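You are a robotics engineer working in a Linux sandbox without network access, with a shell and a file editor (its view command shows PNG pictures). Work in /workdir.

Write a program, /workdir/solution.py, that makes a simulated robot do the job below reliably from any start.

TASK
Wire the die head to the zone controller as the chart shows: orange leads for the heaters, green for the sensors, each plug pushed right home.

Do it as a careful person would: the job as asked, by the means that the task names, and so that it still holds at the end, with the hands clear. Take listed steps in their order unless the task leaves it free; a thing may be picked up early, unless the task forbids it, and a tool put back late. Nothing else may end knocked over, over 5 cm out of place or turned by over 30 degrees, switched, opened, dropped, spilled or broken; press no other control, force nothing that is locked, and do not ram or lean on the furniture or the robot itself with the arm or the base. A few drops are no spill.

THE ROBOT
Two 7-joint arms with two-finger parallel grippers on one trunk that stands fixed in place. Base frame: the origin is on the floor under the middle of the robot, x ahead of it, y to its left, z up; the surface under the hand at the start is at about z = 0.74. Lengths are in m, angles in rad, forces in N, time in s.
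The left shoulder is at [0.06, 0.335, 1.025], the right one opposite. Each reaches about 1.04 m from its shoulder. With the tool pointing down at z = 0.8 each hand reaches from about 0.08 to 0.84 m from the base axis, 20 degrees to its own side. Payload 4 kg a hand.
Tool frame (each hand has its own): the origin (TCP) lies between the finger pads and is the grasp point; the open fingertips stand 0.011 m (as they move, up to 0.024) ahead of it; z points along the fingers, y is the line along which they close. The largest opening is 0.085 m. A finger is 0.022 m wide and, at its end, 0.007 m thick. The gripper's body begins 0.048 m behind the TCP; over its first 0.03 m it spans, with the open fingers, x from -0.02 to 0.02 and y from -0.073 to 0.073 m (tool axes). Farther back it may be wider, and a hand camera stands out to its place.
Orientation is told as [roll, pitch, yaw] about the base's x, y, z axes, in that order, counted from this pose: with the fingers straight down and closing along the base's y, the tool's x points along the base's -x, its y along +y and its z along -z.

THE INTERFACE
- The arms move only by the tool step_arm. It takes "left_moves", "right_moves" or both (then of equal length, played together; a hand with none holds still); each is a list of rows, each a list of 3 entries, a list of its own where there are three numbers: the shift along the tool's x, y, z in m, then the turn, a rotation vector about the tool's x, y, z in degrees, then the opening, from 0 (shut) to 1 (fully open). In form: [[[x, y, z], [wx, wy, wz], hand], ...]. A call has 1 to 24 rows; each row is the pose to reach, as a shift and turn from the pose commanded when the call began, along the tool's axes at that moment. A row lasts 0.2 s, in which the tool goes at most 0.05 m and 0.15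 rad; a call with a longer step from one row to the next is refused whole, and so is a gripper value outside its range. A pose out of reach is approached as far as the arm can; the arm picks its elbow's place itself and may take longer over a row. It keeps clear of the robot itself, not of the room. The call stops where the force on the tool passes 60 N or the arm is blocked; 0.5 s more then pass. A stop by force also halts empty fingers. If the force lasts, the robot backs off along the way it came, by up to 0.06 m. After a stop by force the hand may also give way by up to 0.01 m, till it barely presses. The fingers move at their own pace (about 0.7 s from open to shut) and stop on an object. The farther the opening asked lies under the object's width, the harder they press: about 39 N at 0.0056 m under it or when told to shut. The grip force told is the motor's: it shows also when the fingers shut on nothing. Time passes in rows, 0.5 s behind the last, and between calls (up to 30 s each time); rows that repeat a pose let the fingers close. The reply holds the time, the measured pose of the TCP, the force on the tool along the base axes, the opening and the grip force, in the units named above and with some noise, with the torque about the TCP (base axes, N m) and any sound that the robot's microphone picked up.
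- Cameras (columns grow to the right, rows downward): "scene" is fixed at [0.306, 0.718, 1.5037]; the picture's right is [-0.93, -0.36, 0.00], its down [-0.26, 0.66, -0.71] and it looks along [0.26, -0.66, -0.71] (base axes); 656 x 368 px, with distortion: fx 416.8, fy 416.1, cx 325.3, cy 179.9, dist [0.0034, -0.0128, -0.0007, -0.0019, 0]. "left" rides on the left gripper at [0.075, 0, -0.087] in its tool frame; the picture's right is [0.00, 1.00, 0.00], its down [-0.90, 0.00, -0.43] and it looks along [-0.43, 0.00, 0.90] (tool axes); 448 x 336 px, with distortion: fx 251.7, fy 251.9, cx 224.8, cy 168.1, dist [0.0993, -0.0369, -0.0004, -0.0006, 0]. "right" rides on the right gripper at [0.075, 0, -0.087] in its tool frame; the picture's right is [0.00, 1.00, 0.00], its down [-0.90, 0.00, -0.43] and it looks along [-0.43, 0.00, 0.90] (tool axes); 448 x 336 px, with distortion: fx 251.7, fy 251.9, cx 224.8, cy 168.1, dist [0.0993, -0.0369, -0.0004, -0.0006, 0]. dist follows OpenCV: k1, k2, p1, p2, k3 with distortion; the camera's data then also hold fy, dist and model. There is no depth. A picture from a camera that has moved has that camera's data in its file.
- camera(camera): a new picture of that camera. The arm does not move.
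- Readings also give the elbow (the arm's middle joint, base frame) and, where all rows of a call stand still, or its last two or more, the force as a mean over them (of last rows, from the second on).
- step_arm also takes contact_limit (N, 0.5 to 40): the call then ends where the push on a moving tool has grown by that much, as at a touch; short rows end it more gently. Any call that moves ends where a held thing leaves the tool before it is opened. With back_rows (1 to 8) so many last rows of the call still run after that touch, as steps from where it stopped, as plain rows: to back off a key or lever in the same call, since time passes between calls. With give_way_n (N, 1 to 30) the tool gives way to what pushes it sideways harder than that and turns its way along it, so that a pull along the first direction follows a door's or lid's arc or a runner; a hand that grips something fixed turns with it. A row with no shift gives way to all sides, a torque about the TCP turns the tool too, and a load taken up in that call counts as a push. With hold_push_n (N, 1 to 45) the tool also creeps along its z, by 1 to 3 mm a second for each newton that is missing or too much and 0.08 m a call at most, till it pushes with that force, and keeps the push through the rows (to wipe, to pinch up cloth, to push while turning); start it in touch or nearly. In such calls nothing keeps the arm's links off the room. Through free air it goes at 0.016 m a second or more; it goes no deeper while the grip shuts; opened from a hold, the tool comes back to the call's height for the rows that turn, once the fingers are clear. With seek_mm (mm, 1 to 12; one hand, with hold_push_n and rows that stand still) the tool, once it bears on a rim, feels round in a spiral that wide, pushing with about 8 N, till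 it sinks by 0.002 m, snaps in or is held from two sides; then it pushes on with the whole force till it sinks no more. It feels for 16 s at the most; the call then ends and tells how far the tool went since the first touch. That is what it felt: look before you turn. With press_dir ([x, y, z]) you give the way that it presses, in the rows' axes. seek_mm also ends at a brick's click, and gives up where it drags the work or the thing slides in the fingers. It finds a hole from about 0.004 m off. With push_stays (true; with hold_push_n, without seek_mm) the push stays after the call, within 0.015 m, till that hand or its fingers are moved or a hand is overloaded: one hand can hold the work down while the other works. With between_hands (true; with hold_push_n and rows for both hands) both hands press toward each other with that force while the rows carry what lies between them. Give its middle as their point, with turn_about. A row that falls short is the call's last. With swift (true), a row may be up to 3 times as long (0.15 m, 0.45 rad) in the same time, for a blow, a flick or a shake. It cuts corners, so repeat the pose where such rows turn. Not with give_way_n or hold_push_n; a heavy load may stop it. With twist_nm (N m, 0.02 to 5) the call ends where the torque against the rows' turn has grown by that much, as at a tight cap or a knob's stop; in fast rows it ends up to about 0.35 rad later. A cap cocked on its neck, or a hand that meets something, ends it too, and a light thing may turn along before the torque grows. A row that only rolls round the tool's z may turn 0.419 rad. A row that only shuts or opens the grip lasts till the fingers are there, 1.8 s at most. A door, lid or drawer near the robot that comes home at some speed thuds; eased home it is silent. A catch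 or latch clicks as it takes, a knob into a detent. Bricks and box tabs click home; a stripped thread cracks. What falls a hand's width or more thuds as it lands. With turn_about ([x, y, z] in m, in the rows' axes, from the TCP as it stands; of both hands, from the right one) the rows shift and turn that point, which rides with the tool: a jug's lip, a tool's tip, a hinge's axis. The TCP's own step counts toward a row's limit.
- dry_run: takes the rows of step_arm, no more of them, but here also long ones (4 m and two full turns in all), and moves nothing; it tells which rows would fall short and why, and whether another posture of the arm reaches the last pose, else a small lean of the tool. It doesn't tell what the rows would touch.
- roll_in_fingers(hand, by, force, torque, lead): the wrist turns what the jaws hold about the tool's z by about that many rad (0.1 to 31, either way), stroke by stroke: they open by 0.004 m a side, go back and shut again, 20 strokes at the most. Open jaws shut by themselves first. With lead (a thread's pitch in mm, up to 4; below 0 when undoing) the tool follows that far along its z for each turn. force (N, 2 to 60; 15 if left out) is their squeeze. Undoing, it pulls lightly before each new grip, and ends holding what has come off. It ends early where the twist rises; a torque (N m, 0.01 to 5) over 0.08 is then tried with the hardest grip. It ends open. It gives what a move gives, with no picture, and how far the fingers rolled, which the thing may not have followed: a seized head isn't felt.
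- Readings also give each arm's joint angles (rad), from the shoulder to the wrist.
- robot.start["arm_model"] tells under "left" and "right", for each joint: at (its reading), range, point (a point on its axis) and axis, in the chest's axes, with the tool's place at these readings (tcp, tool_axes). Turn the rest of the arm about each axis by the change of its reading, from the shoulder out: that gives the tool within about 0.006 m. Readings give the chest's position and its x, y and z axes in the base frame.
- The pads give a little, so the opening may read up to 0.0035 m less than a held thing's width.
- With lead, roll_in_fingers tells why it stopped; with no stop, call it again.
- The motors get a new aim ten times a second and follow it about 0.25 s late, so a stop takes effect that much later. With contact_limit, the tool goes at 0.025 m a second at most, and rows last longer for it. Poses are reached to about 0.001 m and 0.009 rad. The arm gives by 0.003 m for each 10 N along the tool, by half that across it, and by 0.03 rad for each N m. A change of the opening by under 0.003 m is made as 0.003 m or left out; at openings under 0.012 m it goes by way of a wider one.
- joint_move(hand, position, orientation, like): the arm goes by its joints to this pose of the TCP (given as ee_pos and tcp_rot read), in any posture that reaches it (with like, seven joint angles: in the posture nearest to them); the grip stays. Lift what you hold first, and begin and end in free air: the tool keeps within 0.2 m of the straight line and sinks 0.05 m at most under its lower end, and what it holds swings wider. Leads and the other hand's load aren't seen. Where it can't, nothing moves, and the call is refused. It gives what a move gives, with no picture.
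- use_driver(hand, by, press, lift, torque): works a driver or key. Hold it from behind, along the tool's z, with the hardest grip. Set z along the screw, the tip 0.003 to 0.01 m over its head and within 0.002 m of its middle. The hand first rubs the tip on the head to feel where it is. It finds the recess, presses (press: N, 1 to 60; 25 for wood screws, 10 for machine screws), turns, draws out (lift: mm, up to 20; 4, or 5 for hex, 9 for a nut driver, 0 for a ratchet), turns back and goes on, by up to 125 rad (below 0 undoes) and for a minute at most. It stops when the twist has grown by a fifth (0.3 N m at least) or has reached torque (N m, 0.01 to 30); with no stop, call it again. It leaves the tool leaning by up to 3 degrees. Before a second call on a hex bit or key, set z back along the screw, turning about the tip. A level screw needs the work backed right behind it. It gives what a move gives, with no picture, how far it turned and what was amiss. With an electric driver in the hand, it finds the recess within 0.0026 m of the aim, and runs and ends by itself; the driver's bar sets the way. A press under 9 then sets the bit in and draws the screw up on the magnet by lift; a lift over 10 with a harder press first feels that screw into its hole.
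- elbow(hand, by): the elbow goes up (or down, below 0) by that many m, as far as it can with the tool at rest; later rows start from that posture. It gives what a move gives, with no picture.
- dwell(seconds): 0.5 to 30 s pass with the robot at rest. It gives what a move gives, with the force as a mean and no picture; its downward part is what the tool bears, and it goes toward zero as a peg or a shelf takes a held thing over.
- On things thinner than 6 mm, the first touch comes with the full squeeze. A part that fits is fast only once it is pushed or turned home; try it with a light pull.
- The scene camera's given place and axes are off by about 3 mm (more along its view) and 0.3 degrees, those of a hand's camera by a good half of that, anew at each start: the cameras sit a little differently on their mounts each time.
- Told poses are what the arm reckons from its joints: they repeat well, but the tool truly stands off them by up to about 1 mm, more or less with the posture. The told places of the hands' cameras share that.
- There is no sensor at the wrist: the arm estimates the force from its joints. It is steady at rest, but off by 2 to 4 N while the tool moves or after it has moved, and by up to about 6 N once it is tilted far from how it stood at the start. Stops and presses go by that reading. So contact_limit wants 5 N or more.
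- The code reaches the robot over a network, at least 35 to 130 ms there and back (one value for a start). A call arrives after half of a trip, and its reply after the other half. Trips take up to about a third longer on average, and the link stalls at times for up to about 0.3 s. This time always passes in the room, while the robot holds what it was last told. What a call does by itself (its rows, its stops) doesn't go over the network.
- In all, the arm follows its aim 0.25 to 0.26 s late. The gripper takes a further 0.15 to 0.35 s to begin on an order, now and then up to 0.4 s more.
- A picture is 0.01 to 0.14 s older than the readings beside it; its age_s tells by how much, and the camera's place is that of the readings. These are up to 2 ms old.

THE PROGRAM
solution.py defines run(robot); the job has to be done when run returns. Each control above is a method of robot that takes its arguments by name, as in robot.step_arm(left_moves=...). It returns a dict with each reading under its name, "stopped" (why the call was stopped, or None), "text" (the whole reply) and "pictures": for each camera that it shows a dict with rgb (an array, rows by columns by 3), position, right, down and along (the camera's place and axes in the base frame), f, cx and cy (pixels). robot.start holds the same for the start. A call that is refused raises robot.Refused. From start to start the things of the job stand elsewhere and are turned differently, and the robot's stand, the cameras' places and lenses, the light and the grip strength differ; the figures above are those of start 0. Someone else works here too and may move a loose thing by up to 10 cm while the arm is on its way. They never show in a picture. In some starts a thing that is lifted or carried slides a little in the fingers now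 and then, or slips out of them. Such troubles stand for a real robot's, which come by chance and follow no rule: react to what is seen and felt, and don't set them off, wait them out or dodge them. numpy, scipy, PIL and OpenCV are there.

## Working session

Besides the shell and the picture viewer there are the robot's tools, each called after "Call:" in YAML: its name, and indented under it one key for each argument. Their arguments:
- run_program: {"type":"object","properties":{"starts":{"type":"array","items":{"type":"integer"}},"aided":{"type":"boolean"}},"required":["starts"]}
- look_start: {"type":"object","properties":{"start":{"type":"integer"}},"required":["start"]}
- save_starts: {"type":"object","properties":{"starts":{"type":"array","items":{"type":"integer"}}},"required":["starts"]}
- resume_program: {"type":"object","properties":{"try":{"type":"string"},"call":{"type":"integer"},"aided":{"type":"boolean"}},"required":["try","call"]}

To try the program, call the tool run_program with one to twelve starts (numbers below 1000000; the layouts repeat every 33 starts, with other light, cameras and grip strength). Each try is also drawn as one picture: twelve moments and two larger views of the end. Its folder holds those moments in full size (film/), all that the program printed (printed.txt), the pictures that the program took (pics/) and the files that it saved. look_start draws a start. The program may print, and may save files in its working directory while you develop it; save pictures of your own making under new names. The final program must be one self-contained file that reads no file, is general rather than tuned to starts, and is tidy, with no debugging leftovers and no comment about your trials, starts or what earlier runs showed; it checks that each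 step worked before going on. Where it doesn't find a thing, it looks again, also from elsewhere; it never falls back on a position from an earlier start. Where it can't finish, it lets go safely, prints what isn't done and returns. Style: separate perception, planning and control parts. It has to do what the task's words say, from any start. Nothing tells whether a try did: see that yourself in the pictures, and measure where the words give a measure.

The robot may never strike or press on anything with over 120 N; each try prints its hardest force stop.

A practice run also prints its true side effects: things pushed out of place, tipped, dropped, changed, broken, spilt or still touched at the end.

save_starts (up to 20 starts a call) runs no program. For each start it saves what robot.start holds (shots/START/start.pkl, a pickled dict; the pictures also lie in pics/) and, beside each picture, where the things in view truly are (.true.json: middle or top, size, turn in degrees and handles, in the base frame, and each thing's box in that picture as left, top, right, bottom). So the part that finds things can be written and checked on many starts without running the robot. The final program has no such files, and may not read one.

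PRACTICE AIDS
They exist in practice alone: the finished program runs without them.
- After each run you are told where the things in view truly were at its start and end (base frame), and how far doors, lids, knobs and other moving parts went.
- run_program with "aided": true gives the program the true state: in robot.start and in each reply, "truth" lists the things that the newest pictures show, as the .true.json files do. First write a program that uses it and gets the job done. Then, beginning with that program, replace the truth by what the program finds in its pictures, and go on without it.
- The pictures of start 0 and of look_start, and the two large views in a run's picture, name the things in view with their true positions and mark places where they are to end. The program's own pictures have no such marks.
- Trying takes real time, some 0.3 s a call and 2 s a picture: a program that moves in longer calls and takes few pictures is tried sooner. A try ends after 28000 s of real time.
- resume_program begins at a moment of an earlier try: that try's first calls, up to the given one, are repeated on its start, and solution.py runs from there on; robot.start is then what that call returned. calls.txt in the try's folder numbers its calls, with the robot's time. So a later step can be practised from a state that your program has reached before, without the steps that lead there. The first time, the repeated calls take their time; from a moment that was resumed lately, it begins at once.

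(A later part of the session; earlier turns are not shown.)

```bash
cd /workdir; cat dev/src/75_handle.py; diff -r dev/src dev/src_023 | head -150
```

```text
# ----------------------------------------------------------------------------------------------------------------------
# Control: handling a plug
# ----------------------------------------------------------------------------------------------------------------------

class Handling:
    """One hand's work on one plug. `held` is the plug's pose in the tool's frame."""

    MOST_TUG = 8.0
    SPIRALS = (5, 10)
    FIRM_PUSH, HELD_PUSHES, HARD_PUSHES = (21.0,), (21.0, 23.0), (21.0, 27.0, 34.0)
    # How far short of home a plug may seem to be with its pins in the holes: after a push, and at the first touch.
    PINS_IN, PINS_PERHAPS_IN = 0.0085, 0.011
    CATCH_DEPTH = 0.005

    def __init__(self, arms, bench, hand, plug):
        self.arms, self.bench, self.hand, self.plug = arms, bench, hand, plug
        self.held = None

    @property
    def tool(self):
        return self.arms.tool(self.hand)

    def go(self, *stops, pace=0.045, **options):
        return self.arms.move({self.hand: list(stops)}, pace, **options)

    def tool_for(self, pose):
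        return pose.times(self.held.inverse())

    def carry_out(self, move):
        """Makes the move. Tells whether it worked; either way the hand ends empty and clear of the table."""
        if not self.aim(move) or not self.take(move):
            return False
        if self.carry(move):
            if not move.socket:
                self.plug.pose = carried(self.plug.pose, move.grip.tool, move.end)
                self.plug.times_shifted += 1
                self.put_down(move.end)
                return True
            if self.insert(move.socket):
                return True
        self.put_back(move.grip)
        return False

    def aim(self, move):
        """Looks at the plug or its cord from close by and sets the grip right. Tells whether it is worth trying."""
        plug, over = self.plug, move.grip.tool.backed(0.09)
        self.arms.asked_opening[self.hand] = move.grip.width + SPARE_OPENING
        self.go(over.shifted(0.06 * UP), over)
        if self.arms.reading["stopped"] or self.tool.distance(over) > 0.01:
            return False
        view = self.arms.look(self.hand)
        if move.grip.is_on_cord:
            beside = cord_beside(view, plug.kind, move.grip.tool)
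            debug("cord aim", beside)  #DBG
            move.grip.tool = move.grip.tool.shifted((beside or 0.0) * move.grip.tool.axes[:, 1])
            return beside is not None or bool(plug.failed_grips)
        note("aim", [plug.kind, plug.pose])  #DBG
        self.bench.hide_fixtures(view)
        seen = sight_closely(view, plug.kind, plug.pose, self.bench.table_z)
        debug("aim", round(seen.misfit, 2), round(seen.pose.distance(plug.pose) * 1000, 1), round(np.degrees(seen.pose.angle(plug.pose))), "ROLLED %.0f" % np.degrees(seen.pose.roll) * int(is_rolled(seen.pose)), versus(plug.kind, seen.pose))  #DBG
        if seen.misfit > 0.45:
            return bool(plug.failed_grips)
        is_as_planned = seen.pose.distance(plug.pose) < 0.012 and abs(wrapped(seen.pose.yaw - plug.pose.yaw)) < 0.3
        move.grip.tool = corrected_pinch(move.grip, plug.pose, seen.pose)
        plug.pose = plug.close_pose = seen.pose
        return is_as_planned

    def take(self, move):
        """Slides in round the plug or its cord and shuts. Backs out again unless it is well held."""
        arms, hand, grip = self.arms, self.hand, move.grip
        above, near, entry, across, bottom = grip.way_in()
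        if self.go(above, near) and arms.feel(hand, [entry, across]):
            arms.feel(hand, [bottom])
        debug("down", ((self.tool.position - bottom.position) * 1000).round(1))  #DBG
        if self.tool.distance(bottom) < 0.0045:
            arms.set_opening(hand, 0.0)
            debug("shut", arms.opening(hand))  #DBG
            if self.note_hold() if move.socket else self.is_holding(grip):
                return True
            arms.set_opening(hand, grip.width + SPARE_OPENING)
        self.withdraw()
        return False

    def is_holding(self, grip):
        """Tells whether the hold will do for a shift. A plug that lies awkwardly may be held askew for that."""
        least, most = grip.width, grip.width + 0.002
        if not grip.is_on_cord and (self.plug.failed_grips or is_rolled(self.plug.pose)):
            least, most = min(least, 2 * self.plug.kind.half_height), most + 0.004
        return least - 0.0036 < self.arms.opening(self.hand) < most

    def note_hold(self):
        """Works out how the plug sits now that the fingers have centred it. Tells whether it is well held."""
        tool, pose = self.tool, self.plug.pose
        self.held = tool.inverse().times(pose)
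        if not self.check_hold():
            return False
        if lowest_point(self.plug.kind, pose) < self.bench.table_z + 0.001:
            # The camera can't tell how far off the plug is, but the table under it can.
            sight = self.held.position - CAMERA_ON_TOOL
            rise = self.bench.table_z - lowest_point(self.plug.kind, tool.times(self.held))
            debug("CORRECT", round(rise * 1000, 1)) if abs(rise) > 0.0005 else None  #DBG
            self.held = self.held.shifted(sight * rise / (tool.axes @ sight)[2])
        return True

    def check_hold(self):
        """Notes how far the plug has slid, tipped or rolled in the fingers. Tells whether it is still well held."""
        kind, opening = self.plug.kind, self.arms.opening(self.hand)
        if not kind.size(0.0)[0] - 0.0036 < opening < kind.size(0.5)[0] + 0.002:
            return False
        view = self.arms.look(self.hand)
        note("held", [self.plug.kind, self.held])  #DBG
        held = fit_held_plug(view, kind, self.held, opening)
        self.held = held or self.held
        return bool(held) and -0.014 < held.position[0] < 0.005

    def carry(self, move):
        """Follows the move's route slowly, and gives up where a cord that is caught tugs at the hand."""
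        first, *stops = route(self.bench, move)
        self.go(first)
        idle = self.arms.force(self.hand)
        for stop in stops:
            for _ in range(3):
                if self.tool.distance(stop) < 0.002 or self.go(stop, pace=0.025, contact_limit=self.MOST_TUG):
                    break
                debug("TUG", (self.arms.force(self.hand) - idle).round(1))  #DBG
                if np.linalg.norm(self.arms.force(self.hand) - idle) > 0.75 * self.MOST_TUG:
                    return False
            else:
                return False
        return True

    def aimed(self, socket):
        """The socket, set sideways by as much as the plugs that have gone home so far showed the camera to be off."""
        errors = self.arms.side_errors[self.hand] or sum(self.arms.side_errors.values(), []) or [0.0]
        return replace(socket, pose=socket.pose.shifted(np.median(errors) * socket.pose.axes[:, 1]))

    def offset(self, socket):
        """How far the held plug is short of home, to the left of it and above it."""
        return socket.plug_pose().to_local(self.tool.times(self.held).position) * (-1, 1, 1)

    def insert(self, socket):
        """Pushes the plug home. Lets go, and tells so, only once the socket holds it."""
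        arms, aimed = self.arms, self.aimed(socket)
        for spiral in self.SPIRALS:
            if not self.check_hold() or not self.present(aimed):
                break
            snaps = arms.snaps
            if self.enter(aimed, spiral):
                socket.plug, self.plug.socket, self.plug.pose = self.plug, socket, socket.plug_pose()
                short, beside, _ = self.offset(socket)
                debug("in", (self.offset(socket) * 1000).round(1), arms.snaps - snaps)  #DBG
                self.let_go(0.012 if abs(self.tool.roll) < 0.2 else 0.005)
                if arms.snaps > snaps:
                    arms.side_errors[self.hand].append(beside)
                else:
                    self.push_from_behind(socket, max(short, self.CATCH_DEPTH), max(self.tool.lean, LEANS[0]))
                self.withdraw()
                return True
            clear = self.tool.shifted(-0.025 * socket.pose.axes[:, 0])
            self.go(clear, clear.shifted(0.07 * UP), pace=0.01)
        self.go(lifted(self.bench, self.tool), pace=0.025)
        return False

    def enter(self, socket, spiral):
        """Touches the socket, feels round for its holes if need be, and pushes. Tells whether the pins are in."""
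        arms, hand, inward = self.arms, self.hand, socket.pose.axes[:, 0]
        idle, snaps = arms.force(hand), arms.snaps

        def press(forces):
            arms.push(hand, inward, self.tool_for(socket.pose).axes, idle, self.offset(socket)[0] + 0.004, forces)

        def is_in():
            short, *beside = self.offset(socket)
            return arms.snaps > snaps or -0.003 < short < self.PINS_IN and np.linalg.norm(beside) < 0.0045

        arms.feel(hand, [self.tool_for(socket.plug_pose())], limit=7.0, pace=0.002)
        debug("touch", (self.offset(socket) * 1000).round(1), (arms.force(hand) - idle).round(0))  #DBG
        if self.offset(socket)[0] < self.PINS_PERHAPS_IN:
            press(self.FIRM_PUSH)
        if not is_in():
            arms.seek(hand, inward, spiral)
            debug("SEEK", spiral, (self.offset(socket) * 1000).round(1), arms.snaps - snaps)  #DBG
            press(self.FIRM_PUSH)
        if arms.snaps == snaps and is_in():
            press(self.HELD_PUSHES)
        return (arms.snaps > snaps or self.check_hold()) and is_in()

    def present(self, socket):
        """Brings the pins to just in front of the holes, unless the hand has no room there with this hold."""
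        start, end = (self.tool_for(socket.plug_pose(way_out)) for way_out in (0.018, 0.006))
        to_boxes, to_plugs = (gripper_gap(end, self.arms.opening(self.hand), points)
                              for points in (self.bench.box_points, self.bench.solids()))
        debug("ROOM", to_boxes, to_plugs) if to_plugs < 0.002 else None  #DBG
        return (to_boxes > 0.001 and to_plugs > -0.003
                and self.go(self.tool_for(socket.plug_pose(0.022)).shifted(0.02 * UP), pace=0.025)
                and self.arms.feel(self.hand, [start], limit=12.0)
                and (self.tool.distance(start) < 0.0007 or self.go(start, pace=0.01)))

    def push_from_behind(self, socket, way_out, lean):
        """From just above, sets the fingertips behind a plug that stands out of its socket and pushes it home."""
        arms, hand, inward = self.arms, self.hand, socket.pose.axes[:, 0]
        behind = thumb_pose(self.aimed(socket), way_out + 0.004, lean)
        self.go(self.tool.backed(0.025), behind.backed(0.02), pace=0.02)
        arms.set_opening(hand, THUMB_OPENING)
        idle = arms.force(hand)
        arms.feel(hand, [behind])
        debug("THUMB", socket.name, round(way_out * 1000, 1), ((self.tool.position - behind.position) * 1000).round(1), arms.opening(hand))  #DBG
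        if self.tool.distance(behind) < 0.004:
            is_easy = way_out < 0.6 * self.CATCH_DEPTH and not socket.extra_pushes
            arms.push(hand, inward, behind.axes, idle, way_out + 0.008, self.FIRM_PUSH if is_easy else self.HARD_PUSHES)
            self.go(self.tool.shifted(-0.003 * inward))
        socket.extra_pushes += 1

    def push_again(self, socket, way_out, lean):
        """Comes down on a plug that is in its socket, but not right home, and pushes it in."""
        self.arms.asked_opening[self.hand] = THUMB_OPENING + 0.004
        behind = thumb_pose(socket, way_out + 0.004, lean)
        self.go(behind.backed(0.06).shifted(0.06 * UP), behind.backed(0.03))
        self.push_from_behind(socket, way_out, lean)
        self.withdraw()

    def put_back(self, grip):
        """Lays down what the fingers still hold. A hand that is still low goes back, to slacken what it has caught."""
        if self.arms.opening(self.hand) < 0.001:
            if not grip.is_on_cord:
                self.plug.pose = Pose(np.r_[self.tool.position[:2], self.plug.pose.position[2]], self.plug.pose.axes)
            self.withdraw()
        elif self.tool.position[2] < grip.tool.position[2] + 0.025:
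            halfway = self.tool.toward(grip.tool, 0.5)
            self.put_down(halfway.shifted((grip.tool.position[2] - halfway.position[2]) * UP))
        else:
            spot = grip.tool.shifted(grip.entry * (1, 1, 0))
            is_far = np.linalg.norm((self.tool.position - spot.position)[:2]) > 0.07
            self.go(*[lifted(self.bench, spot)] * int(is_far), spot.backed(0.02), pace=0.03)
            self.put_down(spot)

    def put_down(self, tool):
        self.arms.feel(self.hand, [tool.shifted(0.0005 * UP)])
        self.let_go()
        self.withdraw()

    def let_go(self, spare=0.012):
        self.arms.set_opening(self.hand, self.arms.opening(self.hand) + spare)

    def withdraw(self):
        """Draws the empty hand up. It rises toward the panels, as that slackens a cord that clings to the fingers."""
        bench, inward = self.bench, self.bench.middle.axes[:, 0]
        self.go(self.tool.backed(0.03), pace=0.025)
        for _ in range(3):
            tool, opening = self.tool, self.arms.opening(self.hand)
            room = next((way for way in (0.04, 0.02, 0.0)
                         if gripper_gap(tool.shifted(way * inward), opening, bench.box_points) > 0.015), -0.02)
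            over = tool.shifted(room * inward + (bench.table_z + 0.125 - tool.position[2]) * UP)
            if self.go(over, over.shifted(0.07 * UP - 0.05 * inward), pace=0.025, contact_limit=6.0):
                return
            debug("CLING", self.arms.force(self.hand), self.tool.position)  #DBG


diff -r dev/src/00_head.py dev/src_023/00_head.py
15c15
< from scipy.optimize import least_squares, linear_sum_assignment
---
> from scipy.optimize import least_squares, linear_sum_assignment, minimize
diff -r dev/src/30_plugs.py dev/src_023/30_plugs.py
295d294
< 
diff -r dev/src/60_plan.py dev/src_023/60_plan.py
33c33
<         """The cost of taking hold this way and going to `end`, with any cord that has got between the fingers."""
---
>         """The cost of taking hold this way and going to `end`. A cord that gets between the fingers is dragged along."""
93c93
<     """The cost of reaching these tool poses in turn: small in the middle of the arm's range, very large beyond it."""
---
>     """The cost of reaching these tool poses in turn: small in the middle of the arm's range and very large beyond it."""
diff -r dev/src/75_handle.py dev/src_023/75_handle.py
48,49c48
<         self.go(over.shifted(0.06 * UP), over)
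<         if self.arms.reading["stopped"] or self.tool.distance(over) > 0.01:
---
>         if not self.go(over.shifted(0.06 * UP), over):
```

```bash
cd /workdir; cat dev/src/80_job.py; cat dev/src/00_head.py
```

```text
# ----------------------------------------------------------------------------------------------------------------------
# The job
# ----------------------------------------------------------------------------------------------------------------------

class Job:
    MOST_MOVES, MOST_IDLE_LOOKS, MOST_EXTRA_PUSHES = 60, 3, 4
    # How far from home a plug may seem to be, by the number of extra pushes that it has had.
    HOME_TOLERANCES = (0.0012, 0.0012, 0.0015, 0.002, 0.002)
    MOST_MOVES = 36  #DBG
    # Tool poses as (x, y, z, yaw, lean), angles in degrees: in the base frame for the first look, else in a panel's.
    FIRST_LOOKS = [(0.48, 0.18, 0.95, 0, 28), (0.4, 0.22, 1.05, 0, 20), (0.4, 0.35, 1.0, -15, 25),
                   (0.55, 0.2, 1.05, 0, 25)]
    PANEL_LOOKS = [(-0.12, 0.0, 0.11, 0, 42), (-0.09, 0.05, 0.07, -28, 20), (-0.09, -0.05, 0.07, 28, 20),
                   (-0.05, 0.0, 0.1, 0, 8)]
    LABEL_LOOKS = [(-0.14, 0.0, 0.12, 0, 45), (-0.11, 0.0, 0.09, 0, 45)]
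    CHART_LOOKS = [(-0.04, 0.0, 0.35, 0, 52), (-0.01, 0.03, 0.33, 0, 55), (-0.08, -0.04, 0.32, 0, 58)]
    # Places of the left camera as (x, y, z, lean) from the middle of the panels. The last of the usual ones is also
    # where a hand waits.
    USUAL_STATIONS = [(-0.27, 0.14, 0.33, 2), (-0.15, 0.27, 0.29, -12), (-0.27, 0.42, 0.33, 12)]
    EXTRA_STATIONS = [(-0.16, 0.48, 0.25, 12), (-0.17, 0.14, 0.22, 5), (-0.27, 0.3, 0.26, -20), USUAL_STATIONS[-1]]

    def __init__(self, robot):
        self.arms = Arms(robot)
        self.bench = None

    def run(self):
        self.get_bearings()
        idle_looks = 0
        for _ in range(self.MOST_MOVES):
            self.survey(thorough=idle_looks > 0)
            if idle_looks < self.MOST_IDLE_LOOKS and not all(socket.plug for socket in self.bench.sockets):
                idle_looks = 0 if self.make_a_move() else idle_looks + 1
            elif self.inspect():
                return
        raise Trouble("too many tries have failed")

    def look_from(self, stops):
        self.arms.asked_opening = dict.fromkeys(HANDS, FULL_OPENING)
        self.arms.move(stops)
        return [self.arms.look(hand) for hand in stops]

    def look_at(self, panels, x, y, z, yaw, lean):
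        pose = Pose(np.array([x, y, z]), tool_axes(np.radians(yaw), np.radians(lean)))
        return self.look_from({hand: [panel.pose.times(pose)] for hand, panel in zip(HANDS, panels)})

    def get_bearings(self):
        panels, label_views = self.locate_panels()
        self.bench = Bench(panels, self.consult_chart(panels, label_views))
        note("calib", [self.arms.mount_errors, [p.pose for p in panels]])  #DBG
        self.arms.move({hand: [Pose(np.array([0.38, SIDE[hand] * 0.42, 1.06]), TOOL_DOWN)] for hand in HANDS})

    def locate_panels(self):
        """The two panels, and a view of the labels on each. Also sets the hand cameras' mounting right."""
        for x, y, z, yaw, lean in self.FIRST_LOOKS:
            views = self.look_from({hand: [Pose(np.array([x, side * y, z]),
                                                tool_axes(side * np.radians(yaw), np.radians(lean)))]
                                    for hand, side in SIDE.items()})
            panels = find_panels(views)
            if panels:
                close_views = [view for place in self.PANEL_LOOKS for view in self.look_at(panels, *place)]
                mount_errors = calibrate(views + close_views, panels)
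                if mount_errors:
                    self.arms.mount_errors = mount_errors
                    return panels, close_views[:2]
        raise Trouble("the sockets of the controller and the die head were not found")

    def consult_chart(self, panels, label_views):
        for chart_place, label_place in zip(self.CHART_LOOKS, [None, *self.LABEL_LOOKS]):
            if label_place:
                label_views = self.look_at(panels, *label_place)
            self.arms.move({"right": [Pose(np.array([0.38, -0.42, 1.06]), TOOL_DOWN)]})
            chart = read_chart(*self.look_at(panels[:1], *chart_place), label_views, panels)
            if chart:
                return chart
        raise Trouble("the chart could not be read")

    def survey(self, thorough):
        """Brings the bench up to date, looking from more places where a plug is missed."""
        bench, views = self.bench, []
        for hand in HANDS:
            self.arms.take_work_posture(hand)
        for stations in (self.USUAL_STATIONS, self.EXTRA_STATIONS):
            new = [view for stops in survey_stations(bench, stations) for view in self.look_from(stops)]
            if not views:
                bench.check_sockets(new)
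            for view in new:
                bench.hide_fixtures(view)
            views += new
            if bench.track_plugs(views) and not thorough:
                break
        bench.track_cords(views)
        bench.pair_plugs()
        note("survey", [len(views), [[p.kind, p.pose, bench.sockets.index(p.socket) if p.socket else None, p.cord, p.is_seen, bench.plugs.index(p.partner) if p.partner else None] for p in bench.plugs], [bench.cords[k].astype(np.float32) for k in KINDS]])  #DBG
        if len(views) > 6: debug("EXTRA survey", len(bench.plugs), [bench.plugs.index(p) for p in bench.loose_plugs() if not p.is_seen])  #DBG

    def make_a_move(self):
        """Tries the best of the planned moves that the arm can reach. Tells whether there was one."""
        for move in plan_moves(self.bench)[:30]:
            grip = move.grip
            stops = [grip.tool.backed(0.09).shifted(0.06 * UP), grip.way_in()[2], grip.tool,
                     *route(self.bench, move), move.end]
            debug("== plug", self.bench.plugs.index(move.plug), move.plug.kind.name, self.bench.middle.to_local(move.plug.pose.position)[:2].round(3), round(np.degrees(move.plug.pose.yaw)), "->", self.bench.sockets.index(move.socket) if move.socket else self.bench.middle.to_local(move.end.position)[:2].round(3), move.hand, "lean", round(np.degrees(move.grip.tool.lean)), "entry", (turned(-move.grip.tool.yaw - np.pi) @ move.grip.entry * 1000).round()[:2] + 0, "CORD" * move.grip.is_on_cord + "PIN" * int(0.005 < move.grip.width < 0.016 and not is_on_edge(move.plug.pose)), "risk %.2f cost %.2f" % (move.grip.risk, move.cost))  #DBG
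            if self.arms.can_reach(move.hand, stops):
                note("move", [self.bench.plugs.index(move.plug), move.hand, move.grip.tool, move.grip.entry, move.end])  #DBG
                if not Handling(self.arms, self.bench, move.hand, move.plug).carry_out(move):
                    debug("FAILED")  #DBG
                    move.plug.failed_grips.append(grip)
                self.arms.move({move.hand: survey_stations(self.bench, self.USUAL_STATIONS)[0][move.hand]})
                return True
        return False

    def inspect(self):
        """Looks down on all plugs and pushes in those that may not be right home. Tells whether none was left."""
        bench = self.bench
        above = camera_at([-0.09, 0.0, 0.2], np.radians(15))
        views = self.look_from({hand: [panel.pose.times(above)] for hand, panel in zip(HANDS, bench.panels)})
        note("inspect", None)  #DBG
        self.wait()
        none_left = True
        for view, sockets in zip(views, (bench.sockets[:SOCKET_COUNT], bench.sockets[SOCKET_COUNT:])):
            for socket, (way_out, beside) in zip(sockets, seated_offsets(view, sockets)):
                if np.isnan(way_out):
                    socket.is_checked = socket.extra_pushes > 0
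                else:
                    socket.is_checked = max(way_out, abs(beside)) < self.HOME_TOLERANCES[socket.extra_pushes]
                if socket.extra_pushes == 0 and bench.sockets.index(socket) in TEST_PUSH: socket.is_checked = False  #DBG
                if socket.plug and not socket.is_checked and socket.extra_pushes < self.MOST_EXTRA_PUSHES:
                    none_left = False
                    hand, lean = easiest_push(socket)
                    Handling(self.arms, bench, hand, socket.plug).push_again(socket, np.fmax(way_out, 0.0), lean)
                    self.wait()
        return none_left

    def wait(self):
        self.arms.move(survey_stations(self.bench, self.USUAL_STATIONS)[-1])

    def let_go_safely(self):
        """Lays down whatever a hand still holds, and clears the hands away."""
        for hand in HANDS if self.bench else ():
            handling = Handling(self.arms, self.bench, hand, None)
            if self.arms.asked_opening[hand] == 0.0:
                over = lifted(self.bench, handling.tool)
                handling.go(over, pace=0.025, contact_limit=Handling.MOST_TUG)
                handling.put_down(over.shifted(-0.085 * UP))
            elif handling.tool.position[2] < self.bench.table_z + 0.15:
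                handling.withdraw()

    def undone(self):
        """What is left of the job, in words."""
        if not self.bench:
            return ["no lead is plugged in"]
        return [f"the plug in {socket.name} is not known to be right home" if socket.plug else f"{socket.name} is empty"
                for socket in self.bench.sockets if not (socket.plug and socket.is_checked)]


def run(robot):
    robot = Spy(robot)  #DBG
    job = Job(robot)
    try:
        job.run()
    except (Trouble, robot.Refused) as trouble:
        print("Stopped:", trouble)
        job.let_go_safely()
    except Exception:  #DBG
        debug(traceback.format_exc()); print(traceback.format_exc()[-300:])  #DBG
    dump()  #DBG
    print("fails", sum(len(p.failed_grips) for p in job.bench.plugs), "shifts", sum(p.times_shifted for p in job.bench.plugs), "extra pushes", sum(s.extra_pushes for s in job.bench.sockets))  #DBG
    undone = job.undone()
    if len(undone) > 2: undone = [u for u in undone if "empty" in u]  #DBG
    print("Not done: " + "; ".join(undone) if undone else "All plugs are home.")
"""Wires the die head to the zone controller as the chart shows.

Perception finds the socket panels, reads the chart and the labels, and finds the plugs and their cords.
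Planning picks the next plug, its socket and a hand with room to grasp it.
Control carries the plug over, pushes it home and checks that it is fast.
Lengths are in m, angles in rad and forces in N; places are in the base frame unless noted.
"""
import functools
import itertools
from dataclasses import dataclass, field, replace

import cv2
import numpy as np
from scipy import ndimage
from scipy.optimize import least_squares, linear_sum_assignment
from scipy.spatial import cKDTree
from scipy.spatial.transform import Rotation

# ----------------------------------------------------------------------------------------------------------------------
# Dimensions of the parts, and geometry
# ----------------------------------------------------------------------------------------------------------------------

HANDS = ("left", "right")
SIDE = {"left": 1.0, "right": -1.0}
SHOULDER = {hand: np.array([0.06, SIDE[hand] * 0.335, 1.025]) for hand in HANDS}
UP = np.array([0.0, 0.0, 1.0])
TOOL_DOWN = np.diag([-1.0, 1.0, -1.0])
CAMERA_ON_TOOL = np.array([0.075, 0.0, -0.087])

ROUGH_TABLE_Z = 0.74
SOCKET_HEIGHT = 0.0503
SOCKET_PITCH = 0.046
SOCKET_COUNT = 6
BOX_SIZE = np.array([0.125, 0.30, 0.12])
CORD_WIDTH = 0.004
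CORD_LENGTH = 0.53
FULL_OPENING = 0.085


@dataclass(frozen=True, eq=False)
class Kind:
    """A kind of lead. Its plug's frame lies in the middle of the body, with x toward the pins."""
    name: str
    warmth_sign: float
    is_round: bool
    half_width: float
    half_height: float
    pins: tuple
    pin_radius: float
    half_length: float = 0.0138
    pin_length: float = 0.0122
    tail_length: float = 0.0243

    @property
    def other(self):
        return SENSOR if self is HEATER else HEATER

    def size(self, roll):
        """The width and the height of its body when that is rolled by this angle."""
        width, height = 2 * self.half_width, 2 * self.half_height
        cos, sin = (1.0, 0.0) if self.is_round else np.abs([np.cos(roll), np.sin(roll)])
        return width * cos + height * sin, width * sin + height * cos


HEATER = Kind("heater", 1.0, True, 0.009, 0.009, (0.0,), 0.0043)
SENSOR = Kind("sensor", -1.0, False, 0.0125, 0.007, (-0.0055, 0.0055), 0.002)
KINDS = (HEATER, SENSOR)


def heading(yaw):
    return np.array([np.cos(yaw), np.sin(yaw), 0.0])


def wrapped(angle):
    return (angle + np.pi) % (2 * np.pi) - np.pi


def turned(yaw=0.0, pitch=0.0, roll=0.0):
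    """Axes rolled about x, then pitched (x rising), then turned about the vertical."""
    return Rotation.from_euler("xyz", [roll, -pitch, yaw]).as_matrix()


def tool_axes(yaw=0.0, lean=0.0):
    """Tool axes with the fingers down, leaning toward the heading `yaw`."""
    return turned(yaw, lean) @ TOOL_DOWN


@dataclass
class Pose:
    position: np.ndarray
    axes: np.ndarray

    def to_base(self, points):
        return np.asarray(points) @ self.axes.T + self.position

    def to_local(self, points):
        return (np.asarray(points) - self.position) @ self.axes

    def shifted(self, shift):
        return Pose(self.position + shift, self.axes)

    def backed(self, distance):
        """A tool's pose, drawn back along its fingers."""
        return self.shifted(-distance * self.axes[:, 2])

    def times(self, other):
        return Pose(self.to_base(other.position), self.axes @ other.axes)

    def inverse(self):
        return Pose(-self.position @ self.axes, self.axes.T)

    def toward(self, other, share):
        turn = Rotation.from_matrix(self.axes.T @ other.axes).as_rotvec()
        return Pose(self.position + share * (other.position - self.position),
                    self.axes @ Rotation.from_rotvec(share * turn).as_matrix())

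    def distance(self, other):
        return float(np.linalg.norm(self.position - other.position))

    def angle(self, other):
        return float(Rotation.from_matrix(self.axes.T @ other.axes).magnitude())

    @property
    def yaw(self):
        return float(np.arctan2(self.axes[1, 0], self.axes[0, 0]))

    @property
    def pitch(self):
        return float(np.arcsin(np.clip(self.axes[2, 0], -1.0, 1.0)))

    @property
    def roll(self):
        """How far a plug is rolled from lying flat, whichever side is up."""
        return float(wrapped(2 * np.arctan2(self.axes[2, 1], self.axes[2, 2])) / 2)

    @property
    def lean(self):
        """How far a tool's fingers are from pointing straight down."""
        return float(np.arccos(np.clip(-self.axes[2, 2], -1.0, 1.0)))


def camera_at(place, lean):
    """The tool pose that puts the hand's camera at this place."""
    axes = tool_axes(lean=lean)
    return Pose(np.array(place) - axes @ CAMERA_ON_TOOL, axes)


def fingertip_depth(opening):
    """How far the fingertips stand ahead of the TCP; they swing on links 0.057 long."""
    return np.sqrt(0.057 ** 2 - (opening / 2 - 0.0058) ** 2) - 0.0326


def gripper_blocks(opening):
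    """The gripper as blocks in the tool frame: three for a finger, then the body with the camera.

    Each block runs between two rectangles (z, x from, x to, y from, y to) and has its mirror image at -y.
    """
    tip, inner = fingertip_depth(opening), opening / 2
    finger = [(tip, -0.011, 0.011, inner, inner + 0.008), (tip - 0.036, -0.0115, 0.0115, inner, inner + 0.014),
              (tip - 0.046, -0.0175, 0.0175, inner - 0.002, inner + 0.032),
              (-0.062, -0.02, 0.02, 0.45 * inner, 0.065 + 0.2 * inner), (-0.1, -0.02, 0.02, 0.0, 0.06)]
    return np.array([*zip(finger, finger[1:]),
                     ((-0.048, -0.018, 0.018, 0.0, 0.02), (-0.1, -0.02, 0.02, 0.0, 0.04)),
                     ((-0.1, -0.04, 0.04, 0.0, 0.042), (-0.25, -0.04, 0.04, 0.0, 0.042)),
                     ((-0.082, -0.056, -0.03, 0.0, 0.02), (-0.12, -0.056, -0.03, 0.0, 0.02)),
                     ((-0.084, 0.065, 0.098, 0.0, 0.017), (-0.12, 0.04, 0.098, 0.0, 0.017)),
                     ((-0.135, 0.04, 0.082, 0.0, 0.05), (-0.172, 0.04, 0.082, 0.0, 0.05))])


def gripper_gap(tool, opening, points):
    """About how near the points come to the gripper and to the space between its fingers; below 0 if inside."""
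    local = tool.to_local(points)
    x, y, z = local[np.all(np.abs(local - (0.0, 0.0, -0.1)) < (0.13, 0.11, 0.17), axis=1)].T
    gap = 0.03
    for front, back in gripper_blocks(opening):
        share = np.clip((z - front[0]) / (back[0] - front[0]), 0.0, 1.0)
        _, x_from, x_to, _, y_to = front[:, None] + share * (back - front)[:, None]
        beyond = np.max([z - front[0], back[0] - z, x_from - x, x - x_to, np.abs(y) - y_to], axis=0)
        gap = beyond.min(initial=gap)
    return gap


def round_part(*ends):
    """The corners of a round part that runs along x between these (x, radius)."""
    angles = np.linspace(0, 2 * np.pi, 12, endpoint=False)
    return np.array([(x, radius * np.cos(angle), radius * np.sin(angle)) for x, radius in ends for angle in angles])


@functools.cache
def plug_body(kind):
    """The corners of a plug's body, in the plug's frame."""
    corners = round_part((-1, 1), (1, 1)) if kind.is_round else np.array(list(itertools.product((-1, 1), repeat=3)))
    return corners * (kind.half_length, kind.half_width, kind.half_height)


def lowest_point(kind, pose):
    """The height of a plug's lowest point, on its body or at the tips of its pins."""
    tips = round_part((kind.half_length + kind.pin_length, kind.pin_radius))
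    return pose.to_base(np.r_[plug_body(kind), tips])[:, 2].min()


@functools.cache
def plug_tail(kind):
    """The corners of the black boot behind a plug's body, and those of the first bit of cord."""
    return (round_part((-kind.half_length, 0.0039), (-kind.tail_length, 0.0027)),
            round_part((-kind.tail_length, CORD_WIDTH / 2), (-kind.tail_length - 0.006, CORD_WIDTH / 2)))


class Trouble(Exception):
    """Something that the job needs can't be found or done."""
```

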